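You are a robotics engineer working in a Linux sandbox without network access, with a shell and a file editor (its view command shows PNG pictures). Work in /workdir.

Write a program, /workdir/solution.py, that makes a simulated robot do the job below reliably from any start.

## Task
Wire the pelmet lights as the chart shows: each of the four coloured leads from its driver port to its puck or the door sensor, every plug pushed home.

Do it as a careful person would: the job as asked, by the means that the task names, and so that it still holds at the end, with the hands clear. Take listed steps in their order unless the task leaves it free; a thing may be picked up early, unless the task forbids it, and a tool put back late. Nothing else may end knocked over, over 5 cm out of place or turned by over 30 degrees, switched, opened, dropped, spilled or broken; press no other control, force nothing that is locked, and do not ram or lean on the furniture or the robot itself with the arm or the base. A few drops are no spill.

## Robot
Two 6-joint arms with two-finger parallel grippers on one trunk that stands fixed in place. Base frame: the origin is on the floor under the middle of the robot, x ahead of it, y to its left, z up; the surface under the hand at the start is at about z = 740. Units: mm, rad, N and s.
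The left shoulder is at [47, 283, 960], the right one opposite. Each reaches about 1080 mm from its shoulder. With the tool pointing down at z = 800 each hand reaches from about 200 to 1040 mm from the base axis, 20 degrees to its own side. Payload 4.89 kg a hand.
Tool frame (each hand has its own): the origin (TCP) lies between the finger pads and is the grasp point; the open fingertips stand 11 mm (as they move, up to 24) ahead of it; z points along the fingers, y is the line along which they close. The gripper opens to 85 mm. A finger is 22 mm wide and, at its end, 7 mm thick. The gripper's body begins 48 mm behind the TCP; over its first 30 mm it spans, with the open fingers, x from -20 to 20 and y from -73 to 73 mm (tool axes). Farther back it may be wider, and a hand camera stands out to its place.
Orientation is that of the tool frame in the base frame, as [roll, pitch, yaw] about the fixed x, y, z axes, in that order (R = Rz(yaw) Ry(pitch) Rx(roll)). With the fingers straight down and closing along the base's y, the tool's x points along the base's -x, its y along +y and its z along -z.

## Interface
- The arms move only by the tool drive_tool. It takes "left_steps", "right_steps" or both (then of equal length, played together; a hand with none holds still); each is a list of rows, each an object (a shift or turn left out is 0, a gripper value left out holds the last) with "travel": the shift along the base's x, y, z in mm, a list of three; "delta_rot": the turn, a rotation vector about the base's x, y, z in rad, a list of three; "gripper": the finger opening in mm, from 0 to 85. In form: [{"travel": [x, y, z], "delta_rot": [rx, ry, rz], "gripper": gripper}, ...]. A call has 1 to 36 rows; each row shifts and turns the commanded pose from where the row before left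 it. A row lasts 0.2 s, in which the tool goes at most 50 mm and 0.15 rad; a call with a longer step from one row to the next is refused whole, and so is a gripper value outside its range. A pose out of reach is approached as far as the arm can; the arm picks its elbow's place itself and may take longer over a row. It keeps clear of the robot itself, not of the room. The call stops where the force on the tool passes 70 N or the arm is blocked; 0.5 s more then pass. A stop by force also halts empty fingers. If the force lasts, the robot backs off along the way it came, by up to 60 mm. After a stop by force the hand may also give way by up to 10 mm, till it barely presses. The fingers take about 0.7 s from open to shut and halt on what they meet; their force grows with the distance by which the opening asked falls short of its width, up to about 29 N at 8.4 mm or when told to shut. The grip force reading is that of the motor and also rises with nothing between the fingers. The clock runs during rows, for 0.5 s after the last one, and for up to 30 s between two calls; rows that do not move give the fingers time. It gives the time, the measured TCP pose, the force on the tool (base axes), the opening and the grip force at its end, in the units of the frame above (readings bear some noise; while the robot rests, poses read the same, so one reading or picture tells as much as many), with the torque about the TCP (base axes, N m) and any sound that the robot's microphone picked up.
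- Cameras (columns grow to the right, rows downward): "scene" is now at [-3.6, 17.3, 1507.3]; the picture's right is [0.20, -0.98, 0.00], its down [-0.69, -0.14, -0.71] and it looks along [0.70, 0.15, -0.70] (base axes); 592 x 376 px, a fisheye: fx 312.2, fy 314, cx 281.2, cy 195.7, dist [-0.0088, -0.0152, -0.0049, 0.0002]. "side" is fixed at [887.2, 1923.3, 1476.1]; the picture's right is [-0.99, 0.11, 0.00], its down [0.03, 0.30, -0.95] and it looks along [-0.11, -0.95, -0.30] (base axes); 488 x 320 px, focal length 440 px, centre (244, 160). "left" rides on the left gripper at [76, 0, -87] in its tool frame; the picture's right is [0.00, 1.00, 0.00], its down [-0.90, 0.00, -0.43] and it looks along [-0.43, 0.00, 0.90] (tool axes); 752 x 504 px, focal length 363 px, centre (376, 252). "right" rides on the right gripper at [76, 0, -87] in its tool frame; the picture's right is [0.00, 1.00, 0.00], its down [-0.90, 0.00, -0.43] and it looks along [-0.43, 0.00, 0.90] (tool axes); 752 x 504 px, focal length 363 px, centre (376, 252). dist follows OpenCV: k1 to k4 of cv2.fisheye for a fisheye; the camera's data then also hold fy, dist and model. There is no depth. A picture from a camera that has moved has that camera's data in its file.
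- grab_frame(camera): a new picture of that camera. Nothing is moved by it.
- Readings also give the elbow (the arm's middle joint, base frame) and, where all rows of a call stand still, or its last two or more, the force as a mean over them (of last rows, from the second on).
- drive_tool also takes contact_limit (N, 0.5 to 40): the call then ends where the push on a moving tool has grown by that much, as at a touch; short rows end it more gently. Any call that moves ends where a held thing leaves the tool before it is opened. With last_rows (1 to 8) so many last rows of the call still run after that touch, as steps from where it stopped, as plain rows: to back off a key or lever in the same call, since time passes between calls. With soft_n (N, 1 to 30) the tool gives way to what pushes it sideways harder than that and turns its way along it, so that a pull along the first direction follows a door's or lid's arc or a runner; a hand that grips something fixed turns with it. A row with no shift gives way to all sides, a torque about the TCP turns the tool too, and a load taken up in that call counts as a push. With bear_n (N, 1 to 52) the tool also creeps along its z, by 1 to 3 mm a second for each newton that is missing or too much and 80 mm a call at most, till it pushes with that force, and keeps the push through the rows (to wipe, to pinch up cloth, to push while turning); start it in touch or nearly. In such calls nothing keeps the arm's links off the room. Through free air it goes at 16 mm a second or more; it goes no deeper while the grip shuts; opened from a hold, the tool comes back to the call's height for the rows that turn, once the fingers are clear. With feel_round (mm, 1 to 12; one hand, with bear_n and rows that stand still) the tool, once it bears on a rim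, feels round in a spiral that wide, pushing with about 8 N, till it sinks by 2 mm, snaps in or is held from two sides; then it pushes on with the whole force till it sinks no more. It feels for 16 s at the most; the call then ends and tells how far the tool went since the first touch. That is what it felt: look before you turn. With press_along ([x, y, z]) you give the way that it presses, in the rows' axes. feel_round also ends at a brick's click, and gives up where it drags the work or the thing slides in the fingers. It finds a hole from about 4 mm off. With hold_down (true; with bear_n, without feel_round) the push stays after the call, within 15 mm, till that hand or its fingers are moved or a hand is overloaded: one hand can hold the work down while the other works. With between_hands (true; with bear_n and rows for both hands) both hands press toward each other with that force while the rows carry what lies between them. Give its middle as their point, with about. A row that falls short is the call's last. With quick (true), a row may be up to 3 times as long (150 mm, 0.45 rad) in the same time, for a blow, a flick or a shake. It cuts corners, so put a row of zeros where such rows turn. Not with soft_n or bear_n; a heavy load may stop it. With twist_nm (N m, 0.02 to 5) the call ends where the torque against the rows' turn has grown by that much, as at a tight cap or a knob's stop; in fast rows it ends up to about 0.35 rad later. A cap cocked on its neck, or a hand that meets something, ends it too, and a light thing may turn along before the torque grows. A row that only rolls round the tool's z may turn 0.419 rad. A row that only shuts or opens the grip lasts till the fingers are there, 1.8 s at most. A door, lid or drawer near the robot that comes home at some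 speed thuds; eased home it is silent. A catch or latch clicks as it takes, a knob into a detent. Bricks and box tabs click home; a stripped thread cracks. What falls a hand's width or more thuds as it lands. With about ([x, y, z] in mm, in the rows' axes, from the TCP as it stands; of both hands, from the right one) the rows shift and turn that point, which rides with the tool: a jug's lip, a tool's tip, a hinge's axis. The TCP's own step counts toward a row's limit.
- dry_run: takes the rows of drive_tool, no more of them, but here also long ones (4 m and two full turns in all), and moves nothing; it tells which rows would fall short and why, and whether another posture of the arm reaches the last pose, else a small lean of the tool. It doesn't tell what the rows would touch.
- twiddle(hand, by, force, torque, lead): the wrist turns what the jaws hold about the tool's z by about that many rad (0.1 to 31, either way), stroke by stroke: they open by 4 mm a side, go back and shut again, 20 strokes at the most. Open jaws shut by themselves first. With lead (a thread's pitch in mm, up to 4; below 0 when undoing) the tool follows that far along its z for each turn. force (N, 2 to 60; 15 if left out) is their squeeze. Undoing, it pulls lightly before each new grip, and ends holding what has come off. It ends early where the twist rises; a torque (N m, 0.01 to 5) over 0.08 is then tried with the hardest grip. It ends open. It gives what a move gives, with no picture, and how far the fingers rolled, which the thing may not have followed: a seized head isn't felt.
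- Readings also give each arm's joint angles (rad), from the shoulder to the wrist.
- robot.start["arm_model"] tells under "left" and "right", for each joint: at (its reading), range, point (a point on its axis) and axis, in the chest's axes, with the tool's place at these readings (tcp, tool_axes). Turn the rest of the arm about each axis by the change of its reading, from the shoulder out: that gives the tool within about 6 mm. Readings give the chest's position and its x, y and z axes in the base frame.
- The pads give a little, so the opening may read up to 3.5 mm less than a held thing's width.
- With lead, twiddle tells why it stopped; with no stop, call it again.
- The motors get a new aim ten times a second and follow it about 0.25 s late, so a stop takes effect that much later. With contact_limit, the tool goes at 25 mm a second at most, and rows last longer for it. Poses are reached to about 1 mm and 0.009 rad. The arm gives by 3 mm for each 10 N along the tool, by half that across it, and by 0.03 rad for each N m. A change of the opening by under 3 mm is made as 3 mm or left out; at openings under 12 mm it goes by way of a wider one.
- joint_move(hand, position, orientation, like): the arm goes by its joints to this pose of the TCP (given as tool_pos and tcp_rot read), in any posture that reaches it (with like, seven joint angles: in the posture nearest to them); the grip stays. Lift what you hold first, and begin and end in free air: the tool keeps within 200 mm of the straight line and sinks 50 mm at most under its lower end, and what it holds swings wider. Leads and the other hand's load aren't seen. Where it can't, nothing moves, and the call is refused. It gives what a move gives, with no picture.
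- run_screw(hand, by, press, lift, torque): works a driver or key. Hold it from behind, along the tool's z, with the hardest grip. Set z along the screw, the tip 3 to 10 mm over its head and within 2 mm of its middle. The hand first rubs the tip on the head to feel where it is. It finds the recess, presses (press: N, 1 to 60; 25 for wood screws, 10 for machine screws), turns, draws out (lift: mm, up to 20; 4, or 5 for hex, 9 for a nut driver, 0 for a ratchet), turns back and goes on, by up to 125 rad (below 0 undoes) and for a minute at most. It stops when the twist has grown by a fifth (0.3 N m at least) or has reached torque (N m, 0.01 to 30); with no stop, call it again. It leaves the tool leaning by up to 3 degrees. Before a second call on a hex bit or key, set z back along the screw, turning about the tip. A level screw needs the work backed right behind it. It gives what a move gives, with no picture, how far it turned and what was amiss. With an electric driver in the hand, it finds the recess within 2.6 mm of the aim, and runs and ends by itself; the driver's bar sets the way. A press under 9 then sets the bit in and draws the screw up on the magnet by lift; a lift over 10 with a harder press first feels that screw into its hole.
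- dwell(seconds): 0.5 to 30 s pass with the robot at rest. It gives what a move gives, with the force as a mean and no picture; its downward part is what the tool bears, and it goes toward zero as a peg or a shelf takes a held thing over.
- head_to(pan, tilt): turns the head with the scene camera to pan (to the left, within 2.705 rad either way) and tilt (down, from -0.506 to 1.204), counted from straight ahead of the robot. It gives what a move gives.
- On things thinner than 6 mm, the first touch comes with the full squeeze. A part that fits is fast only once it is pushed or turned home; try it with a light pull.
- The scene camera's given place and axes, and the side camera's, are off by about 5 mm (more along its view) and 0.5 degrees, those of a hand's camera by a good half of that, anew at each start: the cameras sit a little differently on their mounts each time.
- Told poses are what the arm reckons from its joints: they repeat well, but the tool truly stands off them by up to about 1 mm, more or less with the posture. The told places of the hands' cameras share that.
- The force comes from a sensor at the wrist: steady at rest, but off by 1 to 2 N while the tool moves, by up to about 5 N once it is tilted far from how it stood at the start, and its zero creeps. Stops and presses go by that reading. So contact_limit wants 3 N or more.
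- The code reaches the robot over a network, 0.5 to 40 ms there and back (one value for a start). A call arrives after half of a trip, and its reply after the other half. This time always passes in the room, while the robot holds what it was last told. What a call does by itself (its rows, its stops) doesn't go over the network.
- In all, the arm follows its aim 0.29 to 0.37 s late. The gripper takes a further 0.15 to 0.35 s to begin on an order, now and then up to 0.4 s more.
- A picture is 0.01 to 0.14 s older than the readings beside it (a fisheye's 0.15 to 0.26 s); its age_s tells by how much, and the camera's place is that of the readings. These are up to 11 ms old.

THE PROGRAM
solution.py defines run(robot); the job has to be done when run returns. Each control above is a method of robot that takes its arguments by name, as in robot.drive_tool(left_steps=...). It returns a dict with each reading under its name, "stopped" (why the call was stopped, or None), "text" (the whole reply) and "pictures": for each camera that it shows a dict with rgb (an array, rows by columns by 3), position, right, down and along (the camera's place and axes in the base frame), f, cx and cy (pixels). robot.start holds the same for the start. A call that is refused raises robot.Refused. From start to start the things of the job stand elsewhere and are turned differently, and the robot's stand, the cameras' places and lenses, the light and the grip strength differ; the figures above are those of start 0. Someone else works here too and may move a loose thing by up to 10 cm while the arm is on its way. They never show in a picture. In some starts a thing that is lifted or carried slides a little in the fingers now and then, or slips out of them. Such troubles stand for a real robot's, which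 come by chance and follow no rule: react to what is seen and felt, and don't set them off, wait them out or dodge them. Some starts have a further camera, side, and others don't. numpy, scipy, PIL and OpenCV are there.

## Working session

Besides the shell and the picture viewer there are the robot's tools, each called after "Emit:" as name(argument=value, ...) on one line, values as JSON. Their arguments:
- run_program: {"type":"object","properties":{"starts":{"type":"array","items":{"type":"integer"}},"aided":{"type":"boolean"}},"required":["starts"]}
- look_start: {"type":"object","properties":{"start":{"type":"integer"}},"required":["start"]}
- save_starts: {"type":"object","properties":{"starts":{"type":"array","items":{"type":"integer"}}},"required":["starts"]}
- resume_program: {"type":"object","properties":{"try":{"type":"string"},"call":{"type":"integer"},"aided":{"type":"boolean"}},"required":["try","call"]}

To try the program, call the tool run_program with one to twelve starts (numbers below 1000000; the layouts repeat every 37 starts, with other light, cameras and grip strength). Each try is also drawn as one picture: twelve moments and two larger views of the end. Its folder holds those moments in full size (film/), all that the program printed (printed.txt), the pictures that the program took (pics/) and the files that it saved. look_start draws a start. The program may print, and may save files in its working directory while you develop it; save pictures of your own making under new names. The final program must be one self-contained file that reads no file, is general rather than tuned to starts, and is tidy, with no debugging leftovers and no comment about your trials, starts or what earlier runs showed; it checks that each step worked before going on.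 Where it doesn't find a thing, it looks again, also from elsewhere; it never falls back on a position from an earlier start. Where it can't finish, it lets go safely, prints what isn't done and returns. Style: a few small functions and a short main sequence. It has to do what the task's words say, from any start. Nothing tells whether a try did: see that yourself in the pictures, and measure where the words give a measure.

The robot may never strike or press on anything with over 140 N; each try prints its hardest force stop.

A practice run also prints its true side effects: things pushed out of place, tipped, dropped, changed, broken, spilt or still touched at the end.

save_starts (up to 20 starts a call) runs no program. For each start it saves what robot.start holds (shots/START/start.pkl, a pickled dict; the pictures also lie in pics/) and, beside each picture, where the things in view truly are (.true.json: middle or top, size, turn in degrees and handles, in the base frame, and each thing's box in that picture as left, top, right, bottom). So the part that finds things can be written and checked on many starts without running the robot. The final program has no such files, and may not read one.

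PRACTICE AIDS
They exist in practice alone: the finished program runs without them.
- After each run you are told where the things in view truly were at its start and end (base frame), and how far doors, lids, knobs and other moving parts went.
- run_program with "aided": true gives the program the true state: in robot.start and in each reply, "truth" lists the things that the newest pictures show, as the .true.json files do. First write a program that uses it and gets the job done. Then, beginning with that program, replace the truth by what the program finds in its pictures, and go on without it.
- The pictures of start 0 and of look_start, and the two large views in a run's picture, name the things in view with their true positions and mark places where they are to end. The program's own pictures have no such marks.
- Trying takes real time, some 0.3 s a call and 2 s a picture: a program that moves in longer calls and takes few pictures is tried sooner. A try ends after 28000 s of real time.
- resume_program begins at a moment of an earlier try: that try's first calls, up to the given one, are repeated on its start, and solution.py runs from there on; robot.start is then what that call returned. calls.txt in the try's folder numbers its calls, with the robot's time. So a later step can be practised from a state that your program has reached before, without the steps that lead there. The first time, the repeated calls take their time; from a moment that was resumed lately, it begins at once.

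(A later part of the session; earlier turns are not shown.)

```bash
cd /workdir; ls; ls src runs; cat build.sh; wc -l src/*.py; cat src/p1.py
```

```text
__pycache__
build.sh
calan.py
colan.py
explib.py
geo.py
hv.py
lib.py
mont.py
ortho.py
ov.py
pics
runs
shots
solution.py
src
start0
t1.py
t2.py
t3.py
t4.py
t5.py
t6.py
viz
runs:
002_start1
004_start0
005_start0
006_start0
007_start0
008_start0
008_start41
009_start0
009_start62
010_start0
010_start62
011_start0
011_start62
012_start38
012_start39
012_start40
012_start43
012_start49
012_start50
012_start53
012_start54
012_start61
012_start66
012_start70
012_start72
013_start0
014_start49
014_start61
014_start62
014_start72
015_start62

src:
dbg.py
exp1.py
exp2.py
exp3.py
p1.py
p2.py
p3.py
p4.py
p5.py
cat src/p1.py src/p2.py src/p3.py src/p4.py src/p5.py src/dbg.py > lib.py; cat lib.py ${1:+src/$1.py} > solution.py; python3 -m py_compile solution.py; date
   34 src/dbg.py
   17 src/exp1.py
   37 src/exp2.py
   24 src/exp3.py
  222 src/p1.py
  126 src/p2.py
  124 src/p3.py
  135 src/p4.py
  195 src/p5.py
  914 total
"""Wires the pelmet lights: four coloured leads, each from its driver port to its puck or the door sensor.

A plug is gripped where it lies with the hand leaning over its cord. A quarter turn of the hand stands it
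upright, and it is pushed into its socket from the front of the board. Units: mm, rad, N.
"""
import itertools

import cv2
import numpy as np
from scipy import ndimage
from scipy.optimize import least_squares
from scipy.spatial.transform import Rotation

UP = np.array([0.0, 0.0, 1.0])
TABLE = 740.0
REACH = 803.0

# The board's frame: x towards the chart, y to the left, z up from the table; the origin lies in front of the
# driver's middle, in line with the pucks' sockets.
SOCKETS = {
    "puck 1": (0, 280, 37), "puck 2": (0, 170, 37), "puck 3": (0, -170, 37), "door sensor": (0, -280, 37),
    "port 1": (29, 60, 47), "port 2": (29, 20, 47), "port 3": (29, -20, 47), "door port": (29, -60, 47),
}
# The board and what stands on it, as boxes: near, far, right, left, top.
FITTINGS = [(-22, 107, -340, 340, 18), (2, 82, -370, 370, 15), (12, 67, -83, 83, 47)]
FITTINGS += [(near, far, y - half, y + half, 37) for y in (280, 170, -170, -280)
             for near, far, half in ((-14, 28, 16), (24, 93, 35))]

# The chart: each lead's left and right socket.
WIRING = {"black": ("port 3", "puck 3"), "green": ("puck 2", "port 2"),
          "blue": ("puck 1", "port 1"), "red": ("door port", "door sensor")}

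# The hand camera's place in the tool's frame, and a line of sight that passes clear above the fingers.
CAMERA = np.array([76.0, 0.0, -87.0])
SIGHT = np.array([-0.25, 0.0, 0.968])
FINGER_ROW = 312


class Trouble(Exception):
    """A step did not work."""


def unit(vector):
    return vector / np.linalg.norm(vector, axis=-1, keepdims=True)


def level(azimuth):
    return np.array([np.cos(azimuth), np.sin(azimuth), 0.0])


def azimuth_of(vector):
    return np.arctan2(vector[1], vector[0]) % (2 * np.pi)


def tool_axes(heading, tilt):
    """The jaws close level; the camera's side faces `heading`, and the fingers point that way by `tilt`."""
    x = level(heading) * np.cos(tilt) + UP * np.sin(tilt)
    z = level(heading) * np.sin(tilt) - UP * np.cos(tilt)
    return np.stack([x, np.cross(z, x), z], axis=1)


def raised(pose, height):
    return pose[0] + height * UP, pose[1], pose[2]


def hand_points(pose, opening):
    """Points on the outside of the hand and the wrist."""
    z = np.arange(23.5, -240, -4.0)
    beyond = np.interp(-z, (-24, -5, 13, 26, 45, 66, 85, 150, 170), (7.5, 10, 16, 32, 45, 57, 35, 35, 55))
    half = np.interp(-z, (-5, 26, 45, 66, 85, 150, 170), (11, 14, 20, 20, 38, 38, 60))
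    local = [np.stack([x * half, side * (opening / 2 + y * beyond), z], axis=1)
             for x in (-1, 0, 1) for side in (-1, 1) for y in (0, 0.5, 1)]
    return pose[0] + np.vstack(local) @ tool_axes(*pose[1:]).T


class View:
    """A hand camera's picture. `mount` corrects the camera's told shift, turn and focal length."""

    def __init__(self, picture, mount, wood=None):
        self.picture, self.rgb = picture, picture["rgb"]
        self.tints = None if wood is None else tints(self.rgb, wood)
        self.free = np.zeros(self.rgb.shape[:2], np.float32)
        self.free[:FINGER_ROW] = 1
        told = np.stack([picture["right"], picture["down"], picture["along"]], axis=1)
        self.origin = picture["position"] + told @ mount[:3]
        self.axes = told @ Rotation.from_rotvec(mount[3:6]).as_matrix()
        self.focal = picture["f"] * (1 + mount[6])
        self.centre = np.array([picture["cx"], picture["cy"]])

    def pixel(self, points):
        local = (points - self.origin) @ self.axes
        return self.centre + self.focal * local[..., :2] / np.maximum(local[..., 2:], 1.0)

    def at_height(self, point, z):
        """Where the line of sight through `point` has the height z."""
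        return self.origin + (point - self.origin) * (z - self.origin[2]) / (point[..., 2:] - self.origin[2])

    def sample(self, image, points):
        """The values of `image` at a grid of points."""
        columns, rows = np.moveaxis(self.pixel(points).astype(np.float32), -1, 0)
        return cv2.remap(image, columns, rows, cv2.INTER_LINEAR)

    def hide(self, points):
        """Marks the outline of the points as hidden."""
        cv2.fillConvexPoly(self.free, cv2.convexHull(self.pixel(points).round().astype(np.int32)), 0)


def grid(middle, half_x, half_y, step):
    """A level grid of points round `middle`."""
    x, y = np.meshgrid(np.arange(-half_x, half_x + step / 2, step), np.arange(-half_y, half_y + step / 2, step),
                       indexing="ij")
    return middle + np.stack([x, y, np.zeros_like(x)], axis=-1)


class Arm:
    """One arm with its camera. A pose is (position, heading, tilt), as in tool_axes."""

    def __init__(self, robot, name):
        self.robot, self.name = robot, name
        self.side = 1 if name == "left" else -1
        self.reading = robot.start
        self.mount, self.wood = np.zeros(7), None
        self.heard = ""
        self.shoulder = np.add(robot.start["chest position"], robot.start["arm_model"][name]["point"][0])

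    def read(self, key):
        return np.array(self.reading[f"{self.name}_{key}"], float)

    @property
    def position(self):
        return self.read("tool_pos")

    @property
    def axes(self):
        return Rotation.from_euler("xyz", self.read("tcp_rot")).as_matrix()

    @property
    def pose(self):
        x, y, z = self.axes.T
        return self.position, np.arctan2(y[0], -y[1]) % (2 * np.pi), np.arctan2(x[2], -z[2])

    def stretch(self, pose):
        """How far the pose puts the forearm's end from the shoulder, and the bearing of the arm."""
        position, heading, tilt = pose
        fingers = tool_axes(heading, tilt)[:, 2]
        wrist = position - 242 * fingers - self.shoulder
        bearing = np.arctan2(wrist[1], wrist[0]) + self.side * np.arcsin(134 / max(np.hypot(*wrist[:2]), 134))
        forearm_end = wrist - 100 * unit(np.cross(fingers, level(bearing + np.pi / 2)))
        return np.hypot(forearm_end @ level(bearing), forearm_end[2]), bearing

    def reaches(self, pose, spare=5):
        """Whether the pose leaves the elbow bent and the last joint short of its stops."""
        stretch, bearing = self.stretch(pose)
        return stretch < REACH - spare and abs(pose[1] - np.pi - bearing) < 2.5 and abs(pose[1] - np.pi) < 2.8

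    def drawn_in(self, pose):
        """The pose, shifted towards the shoulder if it is too far out."""
        position, heading, tilt = pose
        for _ in range(3):
            stretch, bearing = self.stretch((position, heading, tilt))
            position = position - level(bearing) * max(stretch - REACH, 0.0)
        return position, heading, tilt

    def drive(self, rows, **options):
        """Plays rows; returns why they were stopped, if they were."""
        for first in range(0, len(rows), 36):
            self.reading = self.robot.drive_tool(**{f"{self.name}_steps": rows[first:first + 36]}, **options)
            self.heard += f" {self.reading.get('heard') or ''}"
            if self.reading["stopped"]:
                return self.reading["stopped"]
        return None

    def rows(self, poses, step):
        """Rows that lead through the poses, in lines as straight as the arm's reach allows."""
        rows, start, position, axes = [], np.hstack(self.pose), self.position, self.axes
        for pose in poses:
            change = np.hstack(pose) - start
            count = int(max(np.linalg.norm(change[:3]) / step, np.linalg.norm(change[3:]) / 0.13)) + 1
            for now in start + np.outer(np.arange(1, count + 1) / count, change):
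                travel = self.drawn_in((now[:3], *now[3:]))[0] - position
                turn = Rotation.from_matrix(tool_axes(*now[3:]) @ axes.T).as_rotvec()
                parts = int(max(np.linalg.norm(travel) / 49.5, np.linalg.norm(turn) / 0.148)) + 1
                rows += [{"travel": (travel / parts).tolist(), "delta_rot": (turn / parts).tolist()}] * parts
                position, axes = position + travel, tool_axes(*now[3:])
            start = start + change
        return rows

    def move(self, *poses, step=45.0, opening=None):
        """Goes through the poses in free air and comes to rest at the last."""
        rows = self.rows(poses, step) + [{}]
        if opening is not None:
            rows[0] = {**rows[0], "gripper": float(opening)}
        if self.drive(rows) or np.linalg.norm(self.position - poses[-1][0]) > 12:
            raise Trouble(f"the {self.name} hand did not get where it was sent")

    def grip(self, opening):
        self.drive([{"gripper": float(opening)}])

    def look(self):
        return View(self.robot.grab_frame(camera=self.name)["pictures"][self.name], self.mount, self.wood)


def look_at(arm, target, distance, heading=np.pi, tilt=0.25, board=None):
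    """Takes a picture of `target` from that distance, with the hand turned as nearly so as there is room."""
    changes = itertools.product(np.arange(-1.0, 1.01, 0.1), np.arange(-0.6, 0.61, 0.05))
    for turn, lean in sorted(changes, key=lambda change: np.hypot(change[0], 2 * change[1])):
        axes = tool_axes(heading + turn, tilt + lean)
        pose = (target - axes @ (CAMERA + SIGHT * distance), heading + turn, tilt + lean)
        if abs(pose[2]) < 0.9 and arm.reaches(pose) and (board is None or board.room(pose, 85) > 60):
            arm.move(pose, opening=85)
            return arm.look()
    raise Trouble(f"the {arm.name} hand cannot reach a place to look from")


def park(arm):
    """Takes a hand up and to its own side, out of the other's way."""
    position, heading, tilt = arm.pose
    rest = np.array([500.0, 520.0 * arm.side, TABLE + 330])
    if np.linalg.norm(position - rest) > 20:
        above = np.array([position[0], position[1], max(position[2], TABLE + 260)])
        arm.move((above, heading, tilt), (rest, np.pi, 0.0), opening=85)
```

```bash
cd /workdir; cat src/p2.py src/p3.py
```

```text
class Board:
    """The pelmet board, placed by (x, y, z, yaw), and what has been plugged into it."""

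    def __init__(self, place):
        self.origin, self.yaw = np.array(place[:3], float), place[3]
        self.axes = Rotation.from_euler("z", self.yaw).as_matrix()
        self.filled = set()

    def world(self, local):
        return self.origin + np.asarray(local, float) @ self.axes.T

    def local(self, world):
        return (world - self.origin) @ self.axes

    def socket(self, name):
        return self.world(SOCKETS[name])

    def clearance(self, points):
        """How far points lie above the table, the board with its fittings and plugs, and the chart."""
        u, v, z = np.moveaxis(self.local(points), -1, 0)
        ground = np.clip((u - 112) * 2.7, 0, 275)
        plugs = [(x - 7, x + 7, y - 7, y + 7, top + 45) for x, y, top in map(SOCKETS.get, self.filled)]
        for near, far, right, left, top in FITTINGS + plugs:
            ground = np.maximum(ground, top * ((u > near - 2) & (u < far + 2) & (v > right - 2) & (v < left + 2)))
        return z - ground

    def room(self, pose, opening):
        return self.clearance(hand_points(pose, opening)).min()

    def empty(self, colour):
        return [name for name in WIRING[colour] if name not in self.filled]


def dark_spots(view, points, step):
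    """The middles of the small dark spots on a light ground, on a level grid of points."""
    grey = view.sample(view.rgb.astype(np.float32).mean(axis=2), points)
    size = int(7.5 / step)
    radius = np.hypot(*np.mgrid[-size:size + 1, -size:size + 1]) * step
    ring = ((radius > 6) & (radius <= 7.5)).astype(np.uint8)
    smooth = cv2.GaussianBlur(grey, (0, 0), 1 / step)
    around = cv2.erode(smooth, ring)
    contrast = (around - smooth) / (around + 20)
    peaks = (contrast > 0.25) & (contrast == ndimage.maximum_filter(contrast, 2 * size))
    spots = []
    for i, j in np.argwhere(peaks[size:-size, size:-size]):
        window = np.s_[i:i + 2 * size + 1, j:j + 2 * size + 1]
        weight = np.maximum(0.85 * around[i + size, j + size] - grey[window], 0) * (radius < 5.5)
        spots.append(np.tensordot(weight, points[window], 2) / weight.sum())
    return np.reshape(spots, (-1, 3))


def match_board(views):
    """The board whose pattern of sockets fits the dark spots in the views, or None."""
    area = grid(np.array([800.0, 0.0, TABLE + 43]), 260, 620, 1.0)
    seen = [(view, dark_spots(view, area, 1.0)) for view in views]
    layout = np.array(list(SOCKETS.values()), float)
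    spots = np.array([np.vstack([view.at_height(found, TABLE + z) for view, found in seen]) for z in layout[:, 2]])
    if spots.shape[1] < 6:
        return None
    best, least = None, 8 * 12.0
    for yaw in np.arange(-0.5, 0.51, 0.02):
        turned = Board((0, 0, 0, yaw)).world(layout)
        votes = spots - turned[:, None]
        misses = np.linalg.norm(votes.reshape(-1, 1, 1, 3) - votes, axis=-1).min(axis=2)
        costs = np.minimum(misses, 12).sum(axis=1)
        k = costs.argmin()
        if costs[k] < least and (misses[k] < 12).sum() >= 6:
            best, least = Board((*votes.reshape(-1, 3)[k], yaw)), costs[k]
    return best


def find_board(arms):
    """Looks for the board, first from where the hands stand and then from other places."""
    board = match_board([arm.look() for arm in arms])
    for x in (850, 720, 950):
        board = board or match_board([look_at(arm, np.array([x, 190.0 * arm.side, TABLE]), 420, tilt=-0.1)
                                      for arm in arms])
    if board is None:
        raise Trouble("the board was not found")
    return board


def sight_sockets(arm, board):
    """Views the sockets from several sides; returns (picture, socket, pixel) for each one seen."""
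    sightings = []
    for y, turn, tilt in ((170, 0.0, 0.2), (200, 1.3, 0.5), (100, 1.0, -0.1), (40, 0.0, -0.5),
                          (100, -1.0, -0.1), (120, -1.3, 0.5)):
        view = look_at(arm, board.world((0, y * arm.side, 43)), 240, np.pi + board.yaw + turn * arm.side, tilt)
        for name in SOCKETS:
            socket = board.socket(name)
            if np.linalg.norm(socket - view.origin) < 380:
                spots = dark_spots(view, grid(socket, 20, 20, 0.33), 0.33)
                if len(spots) == 1:
                    sightings.append((view.picture, name, view.pixel(spots[0])))
    park(arm)
    return sightings


def calibrate(arms, board):
    """Finds the board's exact place together with how each hand's camera really sits."""
    sightings = [sight_sockets(arm, board) for arm in arms]
    if min(map(len, sightings)) < 12:
        raise Trouble("too few sockets were seen")
    spread = np.tile([3, 3, 3, 0.006, 0.006, 0.006, 0.005], 2)

    def errors(guess):
        placed, mounts = Board(guess[:4]), (guess[4:] * spread).reshape(2, 7)
        return np.concatenate([View(picture, mount).pixel(placed.socket(name)) - pixel
                               for mount, seen in zip(mounts, sightings) for picture, name, pixel in seen]
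                              + [guess[4:]])

    fit = least_squares(errors, np.r_[board.origin, board.yaw, np.zeros(14)], loss="soft_l1", x_scale="jac")
    if np.median(np.abs(fit.fun)) > 1.5:
        raise Trouble("the sockets seen do not fit the board")
    for arm, mount in zip(arms, (fit.x[4:] * spread).reshape(2, 7)):
        arm.mount = mount
    return Board(fit.x[:4])

def learn_wood(arm, board):
    """Notes the colour that the table has in this hand's camera."""
    view = look_at(arm, board.world((-70, 270 * arm.side, 0)), 370, np.pi + board.yaw)
    table = grid(board.world((-110, 270 * arm.side, 0)), 70, 200, 4)
    arm.wood = np.median(view.sample(view.rgb, table), axis=(0, 1))
    park(arm)


def ramp(value, width):
    return np.clip(0.5 + value / width, 0, 1)


def tints(rgb, wood):
    """For each lead, how much each pixel looks like it; colours are taken relative to the table's wood."""
    smooth = cv2.GaussianBlur(rgb.astype(np.float32), (0, 0), 0.7)
    r, g, b = np.moveaxis(np.log((smooth + 8) / (wood + 8)).astype(np.float32), -1, 0)
    maps = {"red": ramp(r - g - 0.42, 0.5),
            "green": ramp(g - r - 0.48, 0.5) * ramp(g - b + 0.25, 0.3),
            "blue": ramp(b - g - 0.55, 0.4) * ramp(g - r - 0.25, 0.3)}
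    coloured = cv2.dilate(np.maximum.reduce(list(maps.values())), np.ones((3, 3)))
    dark = ramp(0.8 * np.minimum(b - r - 0.3, 0.2) - np.maximum(r, -1.15) - 0.75, 0.5)
    sheen = ramp(b - r - 0.36, 0.12) * ramp(-r - 0.3, 0.3) * cv2.morphologyEx(dark, cv2.MORPH_CLOSE, np.ones((11, 11)))
    return {**maps, "black": np.maximum(dark, sheen) * (1 - coloured)}


def plug_outline():
    """Points just inside (+1) and outside (-1) a plug's outline: (along, across, bulge, margin, sign)."""
    half = [(along, across, 0, 0, sign) for along in (-10, -5, 0, 5, 10)
            for across, sign in ((2, 1), (4.8, 1), (7.3, -1), (9, -1))]
    half += [(13.5, across, bulge, -1.4 * sign, sign) for across, bulge in ((2, 5.6), (4, 4.4)) for sign in (1, -1)]
    half += [(along, across, 0, 0, sign) for along in (-17, -21) for across, sign in ((2, 1), (5.3, -1))]
    half += [(along, across, 0, 0, sign) for along in (-27, -33) for across, sign in ((0.3, 1), (4, -1))]
    half += [(13.5, 2, 6, margin, -1) for margin in (5, 9, 13)]
    return np.vstack([half, np.multiply(half, (1, -1, 1, 1, 1))]).T


OUTLINE = plug_outline()


def plug_match(view, colour, middles, axes):
    """How well plugs with these barrel middles and pin directions fit the view, from 0 to 1."""
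    along, across, bulge, margin, sign = OUTLINE[..., None]
    sight = unit(middles - view.origin)
    sideways = unit(np.cross(axes, sight))
    forward = np.cross(sight, sideways)
    end_on = np.abs(np.sum(axes * sight, axis=1))[:, None, None]
    points = (middles[:, None] + along * axes[:, None] + across * sideways[:, None]
              + (bulge * end_on + margin) * forward[:, None])
    values = view.sample(view.free, points) * (view.sample(view.tints[colour], points) - 0.5)
    return values[:, sign[:, 0] > 0].mean(axis=1) - values[:, sign[:, 0] < 0].mean(axis=1)


class Plug:
    """A plug: its barrel's middle, the way its pin points, and how well it fits the pictures."""

    def __init__(self, colour, middle, axis, match=0.0):
        self.colour, self.middle, self.axis, self.match = colour, middle, unit(axis), match

    def fitted(self, views, cost, ways=np.eye(3)):
        """The plug near this one that best fits the views, less its cost; found by an ever narrower random search."""
        random = np.random.default_rng(0)
        mean, spread = np.r_[self.middle, self.axis], np.kron(np.diag([3.0, 0.15]) ** 2, ways)
        for _ in range(14):
            middles, axes = np.hsplit(random.multivariate_normal(mean, spread, 300), 2)
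            axes = unit(axes)
            matches = np.mean([plug_match(view, self.colour, middles, axes) for view in views], axis=0)
            best = np.hstack([middles, axes])[np.argsort(cost(middles, axes) - matches)[:40]]
            mean, spread = best.mean(axis=0), 0.3 * spread + 0.8 * np.cov(best.T)
        match = min(plug_match(view, self.colour, mean[None, :3], unit(mean[None, 3:]))[0] for view in views)
        return Plug(self.colour, mean[:3], mean[3:], match)


def slope_cost(middles, axes):
    return 0.1 * np.abs(axes[:, 2])


def find_plugs(views, colour, area):
    """The plugs of one colour that all the views show over a level grid of points, the clearest first."""
    first = views[0]
    thick = cv2.GaussianBlur(first.sample(first.tints[colour] * first.free, area), (0, 0), 3.0)
    peaks = np.argwhere((thick > 0.58) & (thick == ndimage.maximum_filter(thick, 21)))
    heights, azimuths, slopes = (part.ravel() for part in np.meshgrid(
        TABLE + np.arange(6, 110, 4), np.arange(0, 2 * np.pi, 0.2), (0.0, -0.6, -1.5)))
    axes = unit(np.stack([np.cos(azimuths), np.sin(azimuths), slopes], axis=1))
    plugs = []
    for i, j in peaks:
        middles = first.at_height(area[i, j], heights[:, None])
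        matches = sum(plug_match(view, colour, middles, axes) for view in views)
        starts = {np.argmax(matches), np.argmax(matches * (slopes == 0))}
        plug = max((Plug(colour, middles[k], axes[k]).fitted(views, slope_cost) for k in starts),
                   key=lambda plug: plug.match)
        if plug.match > 0.55:
            plugs.append(plug)
    return plugs


def distinct(plugs):
    """The plugs, the clearest first, without those that were found twice."""
    plugs = sorted(plugs, key=lambda plug: -plug.match)
    return [plug for k, plug in enumerate(plugs)
            if all(other.colour != plug.colour or np.linalg.norm(plug.middle - other.middle) > 18 for other in plugs[:k])]


def lead_at(views, colour, points):
    """Whether all the views show that lead at each of a grid of points."""
    return np.min([view.sample(view.tints[colour] * view.free, points) for view in views], axis=0) > 0.35


def cord_stretches(views, board, colour, middle):
    """Straight stretches of a lead round `middle`, as (point, level direction)."""
    layers = [grid(np.r_[middle[:2], TABLE + z], 150, 150, 2.0) for z in np.arange(2, 150, 2.5)]
    points = np.vstack([layer[lead_at(views, colour, layer)] for layer in layers])
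    points = points[board.clearance(points) > 0]
    stretches = []
    for point in points[np.unique((points // 8), axis=0, return_index=True)[1]]:
        near = points[np.linalg.norm(points - point, axis=1) < 13]
        if len(near) >= 12:
            spreads, ways = np.linalg.eigh(np.cov(near[:, :2].T))
            if spreads[1] > max(25, 4 * spreads[0]):
                stretches.append((near.mean(axis=0), np.r_[ways[:, 1], 0.0]))
    return stretches


def height_in_socket(view, board, colour, name):
    """How far the plug in a socket stands above its seat, or None if none is seen there."""
    gaps = np.arange(-3.0, 12.0, 0.25)
    middles = board.socket(name) + np.outer(gaps + BARREL, UP)
    matches = plug_match(view, colour, middles, np.tile(-UP, (len(gaps), 1)))
    log('   seat', name, float(gaps[matches.argmax()]), float(matches.max()))
    return gaps[matches.argmax()] if matches.max() > 0.4 else None
```

```bash
cd /workdir; cat src/p4.py src/p5.py src/dbg.py
```

```text
LEAN = np.pi / 4
HOLD = np.array([-3.5, 0.0, 24.6])
BARREL = 13.5
PIN = {"red": 14.0, "green": 9.0, "blue": 9.0, "black": 9.0}
GRASP_OPENING, PINCH_OPENING = 22, 18
PECKS = [(0, 0), (2, 0), (-2, 0), (4, 0), (-4, 0), (1, 1.8), (-1, -1.8), (1, -1.8), (-1, 1.8), (6, 0), (-6, 0)]


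def grasp_pose(plug):
    heading, tilt = azimuth_of(plug.axis), LEAN + np.arcsin(plug.axis[2])
    return plug.middle - tool_axes(heading, tilt) @ HOLD, heading, tilt


def upright_pose(board, local):
    """The pose in which the held plug stands upright with its barrel's end at this place on the board."""
    heading = np.pi + board.yaw
    return board.world(local) + BARREL * UP - tool_axes(heading, -LEAN) @ HOLD, heading, -LEAN


def lying(board, colour, u, v, way):
    """A plug that lies on the table along the board and points to the left (way 1) or to the right (-1)."""
    return Plug(colour, np.r_[board.world((u, v, 0))[:2], TABLE + 6], way * board.axes[:, 1])


def press(arm, depth):
    """Sends the hand slowly down; its springiness turns what is blocked into about 1.5 N a millimetre."""
    count = int(abs(depth) / 2) + 1
    if arm.drive([{"travel": [0.0, 0.0, -depth / count]}] * count):
        raise Trouble(f"the {arm.name} hand was stopped while it pressed")


def take(arm, pose, opening, widths):
    """Comes down on the pose and grips something with a width in the given range."""
    arm.move(arm.drawn_in(raised(pose, max(TABLE + 230 - pose[0][2], 60))), opening=opening)
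    arm.move(arm.drawn_in(raised(pose, 60)), raised(pose, 12))
    arm.move(pose, step=6)
    snap(arm, 'down')
    if arm.position[2] > pose[0][2] + 1.5:
        raise Trouble("the fingers came down on something")
    arm.grip(0)
    log('  grip', float(arm.read('opening')), arm.position - pose[0], arm.read('ft_force'))
    if not widths[0] < arm.read("opening") < widths[1]:
        raise Trouble("the grip missed")


def set_down(arm, pose, opening):
    arm.move(arm.drawn_in(raised(pose, 50)), step=25)
    arm.move(raised(pose, 2), step=15)
    arm.grip(opening)
    arm.move(arm.drawn_in(raised(pose, 120)), step=25)


def slide_in_fingers(arm, colour):
    """How far the held plug stands out beyond its usual place in the fingers."""
    view = arm.look()
    keep('held', [view], arm, colour)
    view.free[:] = 1
    for side in (-1, 1):
        finger = np.array(list(itertools.product((-11.5, 11.5), (6 * side, 14.5 * side), (-40, 24.5))))
        view.hide(arm.position + finger @ arm.axes.T)
    slides = np.arange(-10, 10, 0.25)
    middles = arm.position + arm.axes @ HOLD - np.outer(slides, UP)
    matches = plug_match(view, colour, middles, np.tile(-UP, (len(slides), 1)))
    log('  slide', float(slides[matches.argmax()]), float(matches.max()), float(arm.read('opening')))
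    if matches.max() < 0.45 or arm.read("opening") < 9:
        raise Trouble("the plug no longer sits well in the fingers")
    return slides[matches.argmax()]


def enter_socket(arm, board, colour, name):
    """Tries spots round the socket's middle till the held plug's pin sinks in; then pushes with about 18 N."""
    pin = PIN[colour]
    arm.move(raised(upright_pose(board, SOCKETS[name]), pin + 15), step=20)
    slide = slide_in_fingers(arm, colour)
    for u, v in PECKS:
        seat = upright_pose(board, np.add(SOCKETS[name], (u, v, slide)))
        arm.move(raised(seat, pin + 3), step=10)
        arm.heard = ""
        press(arm, 10)
        gap = arm.position[2] - seat[0][2]
        log('  peck', u, v, float(gap), arm.read('ft_force'))
        if gap < pin - 2:
            press(arm, pin + 2)
            log('  push', float(arm.position[2] - seat[0][2]), arm.read('ft_force'), arm.heard)
            press(arm, seat[0][2] - 9 - arm.position[2])
            return
        press(arm, -10)
    snap(arm, 'nohole')
    raise Trouble(f"the {colour} plug did not find the hole of {name}")


def push_by_collar(arm, board, name):
    """Grips a plug that stands in its socket by the collar above its barrel, and pushes it till it clicks."""
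    pose = upright_pose(board, np.add(SOCKETS[name], (9, 0, 26)))
    arm.move(pose, step=10)
    arm.grip(0)
    arm.heard, start, depth = "", arm.position[2], 0
    while "snap" not in arm.heard and depth - (start - arm.position[2]) < 32 and start - arm.position[2] < 14:
        press(arm, 4)
        depth += 4
    log('  collar', depth, float(start - arm.position[2]), float(arm.read('opening')), arm.read('ft_force'), arm.heard)
    press(arm, start - depth - arm.position[2])
    arm.grip(GRASP_OPENING)


def back_away(arm, board):
    position, heading, tilt = arm.pose
    arm.move((position + board.axes @ (-40, 0, 15), heading, tilt), step=15)
    arm.move((position + board.axes @ (-110, 0, 45), heading, tilt))


def plug_in(arm, board, plug, name, lane):
    """Picks a plug up, pulls its lead along through the poses of `lane`, and pushes it home in the socket."""
    grasp = grasp_pose(plug)
    front = upright_pose(board, (-70, SOCKETS[name][1], 85))
    take(arm, grasp, GRASP_OPENING, (9, 14.5))
    arm.move(*[arm.drawn_in(raised(pose, 55)) for pose in [grasp] + lane], step=25)
    snap(arm, 'lane', ['scene'])
    arm.move(front, step=20)
    try:
        enter_socket(arm, board, plug.colour, name)
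    except Trouble:
        if arm.read("opening") > 9:
            arm.move(raised(arm.pose, 20), front, step=20)
            set_down(arm, arm.drawn_in(([grasp] + lane)[-1]), GRASP_OPENING)
        raise
    arm.grip(GRASP_OPENING)
    if "snap" not in arm.heard:
        push_by_collar(arm, board, name)
    back_away(arm, board)
    board.filled.add(name)
    view = arm.look()
    keep('seat', [view], arm, (plug.colour, name))
    height_in_socket(view, board, plug.colour, name)


def is_loose(board, plug):
    """Whether this is neither a plug that stands in a socket nor the black door sensor."""
    u, v, _ = board.local(plug.middle)
    sensor = plug.colour == "black" and 22 < u < 82 and abs(v + 280) < 22
    return not sensor and board.clearance(plug.middle) > -14 and all(
        np.linalg.norm(plug.middle - board.socket(name) - BARREL * UP) > 12 for name in board.filled)


def survey(arms, board):
    """Each hand views its half of the table twice; returns the pairs of views and the loose plugs in them."""
    pairs, plugs = [], []
    for arm in arms:
        middle = board.world((-60, 250 * arm.side, 6))
        pairs.append([look_at(arm, middle, 380, np.pi + board.yaw, tilt, board) for tilt in (0.25, -0.15)])
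        keep('survey', pairs[-1], arm)
        park(arm)
        for colour in filter(board.empty, WIRING):
            plugs += find_plugs(pairs[-1], colour, grid(middle, 190, 350, 1.0))
    return pairs, [settled(plug) for plug in distinct(plugs) if is_loose(board, plug)]


def settled(plug):
    """The plug, put level on the table if it lies so within what the cameras can tell."""
    if plug.middle[2] < TABLE + 8.5 and abs(plug.axis[2]) < 0.17:
        return Plug(plug.colour, np.r_[plug.middle[:2], TABLE + 6], plug.axis * (1, 1, 0), plug.match)
    return plug


def close_views(arm, board, target):
    return [look_at(arm, target, 320, np.pi + board.yaw + turn * arm.side, tilt, board)
            for turn, tilt in ((0.0, -0.4), (0.9, -0.3), (0.0, 0.2))][::-1]


def crowding(views, board, colour, pose, opening):
    """How much of the other loose leads lies where the fingertips would close."""
    x, y, z = np.mgrid[-13:14:2, -opening / 2 - 10:opening / 2 + 11:2, -10:27:2].reshape(3, 14, -1)
    points = pose[0] + np.stack([x, y, z], axis=-1) @ tool_axes(*pose[1:]).T
    return sum(np.sum(lead_at(views, other, points) & (points[..., 2] > TABLE))
               for other in WIRING if other != colour and board.empty(other))


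def hand_for(arms, board, plug, name, spare=5):
    """The hand that can most easily both pick up the plug and reach the socket, if there is one."""
    poses = grasp_pose(plug), upright_pose(board, SOCKETS[name])
    able = [arm for arm in arms if all(arm.reaches(pose, spare) for pose in poses)]
    if able and board.room(poses[0], GRASP_OPENING) > 0:
        return min(able, key=lambda arm: max(arm.stretch(pose)[0] for pose in poses))
    return None


class Job:
    """A loose plug and its socket. Of a loose lead, the left plug gets the left socket."""

    def __init__(self, board, plug, plugs):
        self.plug, empty = plug, board.empty(plug.colour)
        mates = [other.middle for other in plugs if other.colour == plug.colour and other is not plug]
        self.first = len(empty) == 2
        self.tail = board.local(mates[0] if mates else plug.middle - LENGTH * plug.axis)
        on_left = board.local(plug.middle)[1] > self.tail[1]
        self.socket = empty[self.first and not on_left]
        self.way = 1 if self.socket == WIRING[plug.colour][0] else -1
        self.lane_end = SOCKETS[self.socket][1] + self.way * (LENGTH - SLACK - 15)
        self.pull = self.way * (SOCKETS[self.socket][1] - self.tail[1]) - SLACK

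    def lane(self, board):
        """Poses that pull a loose lead along so that its other plug comes to lie well in front of the board."""
        if not self.first:
            return []
        kept = np.exp(-max(self.pull, 50) / LENGTH)
        u = np.clip((LANE - kept * self.tail[0]) / (1 - kept), -180, -80)
        v = board.local(self.plug.middle)[1]
        return [grasp_pose(lying(board, self.plug.colour, u, place, self.way))
                for place in (v + 0.2 * (self.lane_end - v), self.lane_end)]

    def spots(self, board):
        """Places from which the plug could be taken to its socket."""
        if self.first:
            start = self.way * board.local(self.plug.middle)[1]
            places = np.arange(min(start + 20, self.way * self.lane_end), self.way * self.lane_end + 1, 20)
        else:
            anchor = self.way * SOCKETS[WIRING[self.plug.colour][self.way > 0]][1]
            places = anchor + np.arange(160, 230, 15)
        return [lying(board, self.plug.colour, u, self.way * v, self.way)
                for u in np.arange(-160, -69, 15) for v in places]


LENGTH, SLACK, LANE = 330.0, 195.0, -105.0


def best_pinch(arm, board, views, plug):
    """A pose from which the fingers can pinch the lead from above, as near to the plug as they find room."""
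    best, least = None, np.inf
    for point, way in [(plug.middle, plug.axis)] + cord_stretches(views, board, plug.colour, plug.middle):
        pose = np.r_[point[:2], max(point[2] + 14.5, TABLE + 24.5)], np.pi / 2 + (azimuth_of(way) - np.pi / 2) % np.pi, 0.0
        cost = np.linalg.norm(point - plug.middle)
        cost += 40 * (10 < cost < 38)
        if cost < least and arm.reaches(pose) and board.room(pose, PINCH_OPENING) > 0:
            cost += 5 * crowding(views, board, plug.colour, pose, PINCH_OPENING)
            if cost < least:
                best, least = pose, cost
    if best is None:
        raise Trouble(f"there is no room to pinch the {plug.colour} lead")
    log('  pinch', board.local(best[0]), float(np.degrees(best[1])), float(least))
    return best


def carried(pinch, plug, spot):
    """Where the pinching hand has to go to take the plug to the spot."""
    turn = (azimuth_of(spot.axis) - azimuth_of(plug.axis) + np.pi) % (2 * np.pi) - np.pi
    position = spot.middle + Rotation.from_euler("z", turn).apply(pinch[0] - plug.middle)
    return np.r_[position[:2], max(position[2], TABLE + 24.5)], pinch[1] + turn, 0.0


def lay_clear(arm, arms, board, job, views, pairs):
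    """Moves a plug that cannot be picked up where it lies to a place where it can."""
    plug = job.plug
    position, heading, _ = best_pinch(arm, board, views, plug)
    plans = []
    for spot in job.spots(board):
        cost = 0.1 * np.linalg.norm(spot.middle - plug.middle) + 0.2 * abs(board.local(spot.middle)[0] - LANE)
        if hand_for(arms, board, spot, job.socket, 25) is None:
            cost += 500 + abs(board.local(spot.middle)[1] - SOCKETS[job.socket][1])
        cost += sum(crowding(pair, board, plug.colour, raised(grasp_pose(spot), -6), 50) for pair in pairs)
        for half_turns in (0, -1, 1):
            pinch = position, heading + half_turns * np.pi, 0.0
            goal = carried(pinch, plug, spot)
            if arm.reaches(pinch) and arm.reaches(goal):
                plans.append((cost + abs(pinch[1] + goal[1] - 2 * np.pi), pinch, goal, spot))
    if not plans:
        raise Trouble(f"the {arm.name} hand cannot take the {plug.colour} plug to a clear place")
    cost, pinch, goal, spot = min(plans, key=lambda plan: plan[0])
    log('  lay', spot, float(cost))
    take(arm, pinch, PINCH_OPENING, (1, 14.5))
    arm.move(arm.drawn_in(raised(pinch, 50)), step=20)
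    set_down(arm, goal, GRASP_OPENING)


def work_on(arms, board, job, pairs):
    """Looks closely at the job's plug; plugs it in, or first lays it where it can be picked up."""
    above = job.plug.middle + 20 * UP, np.pi, 0.0
    arm = hand_for(arms, board, job.plug, job.socket) or min(arms, key=lambda arm: arm.stretch(above)[0])
    views = close_views(arm, board, job.plug.middle)
    keep('close', views, arm, job.plug)
    plug = job.plug.fitted(views, slope_cost)
    job.plug = settled(plug)
    crowd = crowding(views, board, plug.colour, grasp_pose(job.plug), GRASP_OPENING)
    log(' close', arm.name, plug, 'crowd', crowd, 'room', float(board.room(grasp_pose(job.plug), GRASP_OPENING)), [a.stretch(grasp_pose(job.plug))[0] for a in arms])
    if plug.match < 0.45:
        raise Trouble(f"the {plug.colour} plug is no longer where it was seen")
    if hand_for([arm], board, job.plug, job.socket) and crowd < 4:
        plug_in(arm, board, job.plug, job.socket, job.lane(board))
    else:
        lay_clear(arm, arms, board, job, views, pairs)


def let_go(arms):
    for arm in arms:
        if arm.read("opening") < GRASP_OPENING - 3:
            arm.grip(GRASP_OPENING)
        park(arm)


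def wire(arms, board):
    """Works on one plug after the other, looking at the table anew each time."""
    setbacks = dict.fromkeys(WIRING, 0)
    for _ in range(22):
        if len(board.filled) == len(SOCKETS):
            return
        pairs, plugs = survey(arms, board)
        log('T%d' % arms[1].reading['time'], plugs)
        jobs = [Job(board, plug, plugs) for plug in plugs]
        if not jobs:
            return
        job = min(jobs, key=lambda job: (setbacks[job.plug.colour] // 3, job.first, job.first and job.pull < 0,
                                         list(WIRING).index(job.plug.colour), -job.pull))
        log('JOB', job.plug.colour, job.socket, 'first' if job.first else 'second', int(job.pull))
        try:
            work_on(arms, board, job, pairs)
        except Trouble as trouble:
            print("Setback:", trouble)
            setbacks[job.plug.colour] += 1
        let_go(arms)


def run(robot):
    arms = [Arm(robot, "left"), Arm(robot, "right")]
    board = find_board(arms)
    let_go(arms)
    board = calibrate(arms, board)
    DBG.update(arms=arms, board=board)
    for arm in arms:
        learn_wood(arm, board)
    wire(arms, board)
    summary(arms, board)

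import pickle, time, sys, os
np.set_printoptions(precision=1,suppress=True,linewidth=200)
DBG={'n':0,'board':None,'robot':None}
def fmt(x):
    if isinstance(x,Plug):
        l=DBG['board'].local(x.middle) if x.middle[2]>500 else x.middle
        return '%s(%.1f,%.1f,%.1f az%.0f p%.0f m%.2f)'%(x.colour,*l,np.degrees(azimuth_of(x.axis)),np.degrees(np.arcsin(x.axis[2])),x.match)
    if isinstance(x,list): return '['+' '.join(map(fmt,x))+']'
    if isinstance(x,float): return '%.2f'%x
    return str(x).strip()
LOG=open('log.txt','w',buffering=1) if os.getcwd()!='/workdir' else sys.stdout
import builtins
def log(*a): builtins.print(*map(fmt,a),file=LOG)
def print(*a): log(*a); builtins.print(*[str(x)[:150] for x in a][:4])
def summary(arms,board):
    print('filled',len(board.filled),'missing',set(SOCKETS)-board.filled)
    for a in arms:
        v=look_at(a,board.world((10,150*a.side,70)),380,np.pi,-0.6); keep('final',[v],a); park(a)
def snap(arm,tag,cams=None):
    DBG['n']+=1
    for c in cams or (arm.name,):
        cv2.imwrite('s%03d_%s_%s.jpg'%(DBG['n'],tag,c),arm.robot.grab_frame(camera=c)['pictures'][c]['rgb'][...,::-1])
def keep(tag,views,arm,extra=None):
    DBG['n']+=1
    pickle.dump({'pics':[v.picture for v in views],'mounts':[a.mount for a in DBG['arms']],'woods':[a.wood for a in DBG['arms']],'arm':arm.name,'position':arm.position,'axes':arm.axes,'board':np.r_[DBG['board'].origin,DBG['board'].yaw],'filled':set(DBG['board'].filled),'extra':extra.__dict__ if hasattr(extra,'__dict__') else extra},open('k%03d_%s.pkl'%(DBG['n'],tag),'wb'))
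    for i,v in enumerate(views): cv2.imwrite('s%03d_%s_%d.jpg'%(DBG['n'],tag,i),v.rgb[...,::-1])
_move=Arm.move
def _dmove(self,*poses,**k):
    p0=self.pose
    try: return _move(self,*poses,**k)
    except Trouble:
        print('MOVE FAILED',self.name,'from',np.hstack(p0),'via',[np.hstack(p) for p in poses],[self.reaches(p) for p in poses],'at',np.hstack(self.pose),self.read('joint angles'),self.read('ft_force'),self.reading['stopped'],[l for l in self.reading['text'].split('\n') if l.split(':')[0] not in self.reading]); raise
Arm.move=_dmove
```

```bash
cd /workdir; sh build.sh; nproc; free -g
```

```text
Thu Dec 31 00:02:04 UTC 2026
2
               total        used        free      shared  buff/cache   available
Mem:               3           0           3           0           0           3
Swap:              0           0           0
```

Emit:
run_program(starts=[0,62,72,49])

```text
start 0: the program ran to its end; ended at 729 s after 457 calls; force stops 0; side effects: none; picture: runs/016_start0/film.png
truly, at the start (base frame, mm): blue lighting lead middle [680.0, -327.0, 743.0]; blue lead plug middle [693.0, -161.0, 746.0], turned -6.0 degrees; blue lead plug middle [658.0, -491.0, 746.0], turned 174.0 degrees; green lighting lead middle [757.0, 164.0, 743.0]; green lead plug middle [762.0, -3.0, 746.0], turned -177.0 degrees; green lead plug middle [744.0, 329.0, 746.0], turned 3.0 degrees; black lighting lead middle [674.0, 140.0, 743.0]; black lead plug middle [692.0, -25.0, 746.0], turned -172.0 degrees; black lead plug middle [647.0, 304.0, 746.0], turned 8.0 degrees; red lighting lead middle [788.0, -342.0, 743.0]; red lead plug middle [743.0, -178.0, 746.0], turned 21.0 degrees; red lead plug middle [864.0, -492.0, 746.0], turned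 -159.0 degrees
truly, at the end (base frame, mm): blue lighting lead middle [841.0, 110.0, 867.0]; blue lead plug middle [825.0, 219.0, 790.0], turned 6.0 degrees; blue lead plug middle [853.0, 0.0, 800.0], turned 148.0 degrees; green lighting lead middle [862.0, 49.0, 868.0]; green lead plug middle [853.0, -40.0, 800.0], turned 177.0 degrees; green lead plug middle [824.0, 110.0, 790.0], turned 51.0 degrees; black lighting lead middle [861.0, -149.0, 870.0]; black lead plug middle [824.0, -230.0, 790.0], turned 177.0 degrees; black lead plug middle [854.0, -80.0, 801.0], turned 35.0 degrees; red lighting lead middle [854.0, -232.0, 865.0]; red lead plug middle [853.0, -120.0, 798.0], turned 6.0 degrees; red lead plug middle [824.0, -340.0, 788.0], turned 123.0 degrees
filled 8 missing set()

start 62: the program ran to its end; ended at 1147 s after 676 calls; force stops 0; side effects: none; picture: runs/016_start62/film.png
truly, at the start (base frame, mm): blue lighting lead middle [812.0, -433.0, 743.0]; blue lead plug middle [833.0, -269.0, 746.0], turned -6.0 degrees; blue lead plug middle [780.0, -596.0, 746.0], turned 171.0 degrees; green lighting lead middle [812.0, 73.0, 744.0]; green lead plug middle [783.0, -91.0, 746.0], turned -9.0 degrees; green lead plug middle [830.0, 236.0, 746.0], turned 175.0 degrees; black lighting lead middle [772.0, 108.0, 744.0]; black lead plug middle [708.0, 259.0, 746.0], turned 20.0 degrees; red lighting lead middle [802.0, -336.0, 744.0]; red lead plug middle [799.0, -166.0, 746.0], turned 0.0 degrees
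truly, at the end (base frame, mm): blue lighting lead middle [812.0, -433.0, 743.0]; blue lead plug middle [833.0, -269.0, 746.0], turned -5.0 degrees; blue lead plug middle [780.0, -596.0, 746.0], turned 171.0 degrees; green lighting lead middle [868.0, -33.0, 802.0]; green lead plug middle [776.0, -138.0, 747.0], turned 135.0 degrees; green lead plug middle [874.0, 60.0, 790.0], turned -7.0 degrees; black lighting lead middle [910.0, -201.0, 870.0]; black lead plug middle [874.0, -280.0, 790.0], turned 176.0 degrees; black lead plug middle [904.0, -130.0, 800.0], turned 7.0 degrees; red lighting lead middle [801.0, -336.0, 744.0]; red lead plug middle [799.0, -167.0, 746.0], turned -1.0 degrees; red lead plug middle [797.0, -505.0, 747.0], turned -157.0 degrees
filled 3 missing {'port 1', 'door port', 'puck 1', 'door sensor', 'port 2'}

start 72: the program ran to its end; ended at 811 s after 506 calls; force stops 0; side effects: none; picture: runs/016_start72/film.png
truly, at the start (base frame, mm): blue lighting lead middle [668.0, -348.0, 743.0]; blue lead plug middle [660.0, -182.0, 746.0], turned 1.0 degrees; blue lead plug middle [669.0, -515.0, 746.0], turned -178.0 degrees; green lighting lead middle [715.0, 193.0, 744.0]; green lead plug middle [743.0, 29.0, 746.0], turned 12.0 degrees; green lead plug middle [678.0, 355.0, 746.0], turned -169.0 degrees; black lighting lead middle [720.0, 140.0, 743.0]; black lead plug middle [681.0, -22.0, 746.0], turned 168.0 degrees; black lead plug middle [746.0, 305.0, 746.0], turned -12.0 degrees; red lighting lead middle [710.0, -272.0, 743.0]; red lead plug middle [708.0, -103.0, 746.0], turned -1.0 degrees; red lead plug middle [705.0, -440.0, 746.0], turned 180.0 degrees
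truly, at the end (base frame, mm): blue lighting lead middle [800.0, 111.0, 860.0]; blue lead plug middle [774.0, 220.0, 790.0], turned -35.0 degrees; blue lead plug middle [803.0, 0.0, 800.0], turned 179.0 degrees; green lighting lead middle [805.0, 39.0, 876.0]; green lead plug middle [804.0, -40.0, 804.0], turned 145.0 degrees; green lead plug middle [774.0, 110.0, 790.0], turned 2.0 degrees; black lighting lead middle [808.0, -146.0, 870.0]; black lead plug middle [774.0, -230.0, 790.0], turned 178.0 degrees; black lead plug middle [803.0, -80.0, 800.0], turned 33.0 degrees; red lighting lead middle [797.0, -234.0, 863.0]; red lead plug middle [803.0, -120.0, 798.0], turned 0.0 degrees; red lead plug middle [774.0, -340.0, 788.0], turned 137.0 degrees
Setback: the plug no longer sits well in the fingers
Setback: the plug no longer sits well in the fingers
Setback: the plug no longer sits well in the fingers
filled 8 missing set()

start 49: the program ran to its end; ended at 1128 s after 667 calls; force stops 0; side effects: none; picture: runs/016_start49/film.png
truly, at the start (base frame, mm): blue lighting lead middle [768.0, -359.0, 743.0]; blue lead plug middle [712.0, -202.0, 746.0], turned 18.0 degrees; green lighting lead middle [813.0, 216.0, 743.0]; green lead plug middle [818.0, 49.0, 746.0], turned 179.0 degrees; green lead plug middle [799.0, 381.0, 746.0], turned 3.0 degrees; black lighting lead middle [810.0, 146.0, 744.0]; black lead plug middle [767.0, -17.0, 746.0], turned 169.0 degrees; black lead plug middle [834.0, 310.0, 746.0], turned -7.0 degrees; red lighting lead middle [836.0, -262.0, 743.0]; red lead plug middle [829.0, -93.0, 746.0], turned 2.0 degrees; red lead plug middle [839.0, -430.0, 746.0], turned -178.0 degrees
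truly, at the end (base frame, mm): blue lighting lead middle [865.0, 129.0, 800.0]; blue lead plug middle [874.0, 220.0, 790.0], turned -7.0 degrees; blue lead plug middle [761.0, 42.0, 747.0], turned 122.0 degrees; green lighting lead middle [663.0, 29.0, 658.0]; green lead plug middle [764.0, 11.0, 746.0], turned -99.0 degrees; green lead plug middle [643.0, 32.0, 494.0], turned 91.0 degrees; black lighting lead middle [903.0, -149.0, 875.0]; black lead plug middle [874.0, -230.0, 790.0], turned 173.0 degrees; black lead plug middle [904.0, -80.0, 800.0], turned 39.0 degrees; red lighting lead middle [835.0, -265.0, 743.0]; red lead plug middle [841.0, -99.0, 746.0], turned -6.0 degrees; red lead plug middle [839.0, -430.0, 746.0], turned -178.0 degrees
filled 3 missing {'port 1', 'door sensor', 'door port', 'port 2', 'puck 2'}
```

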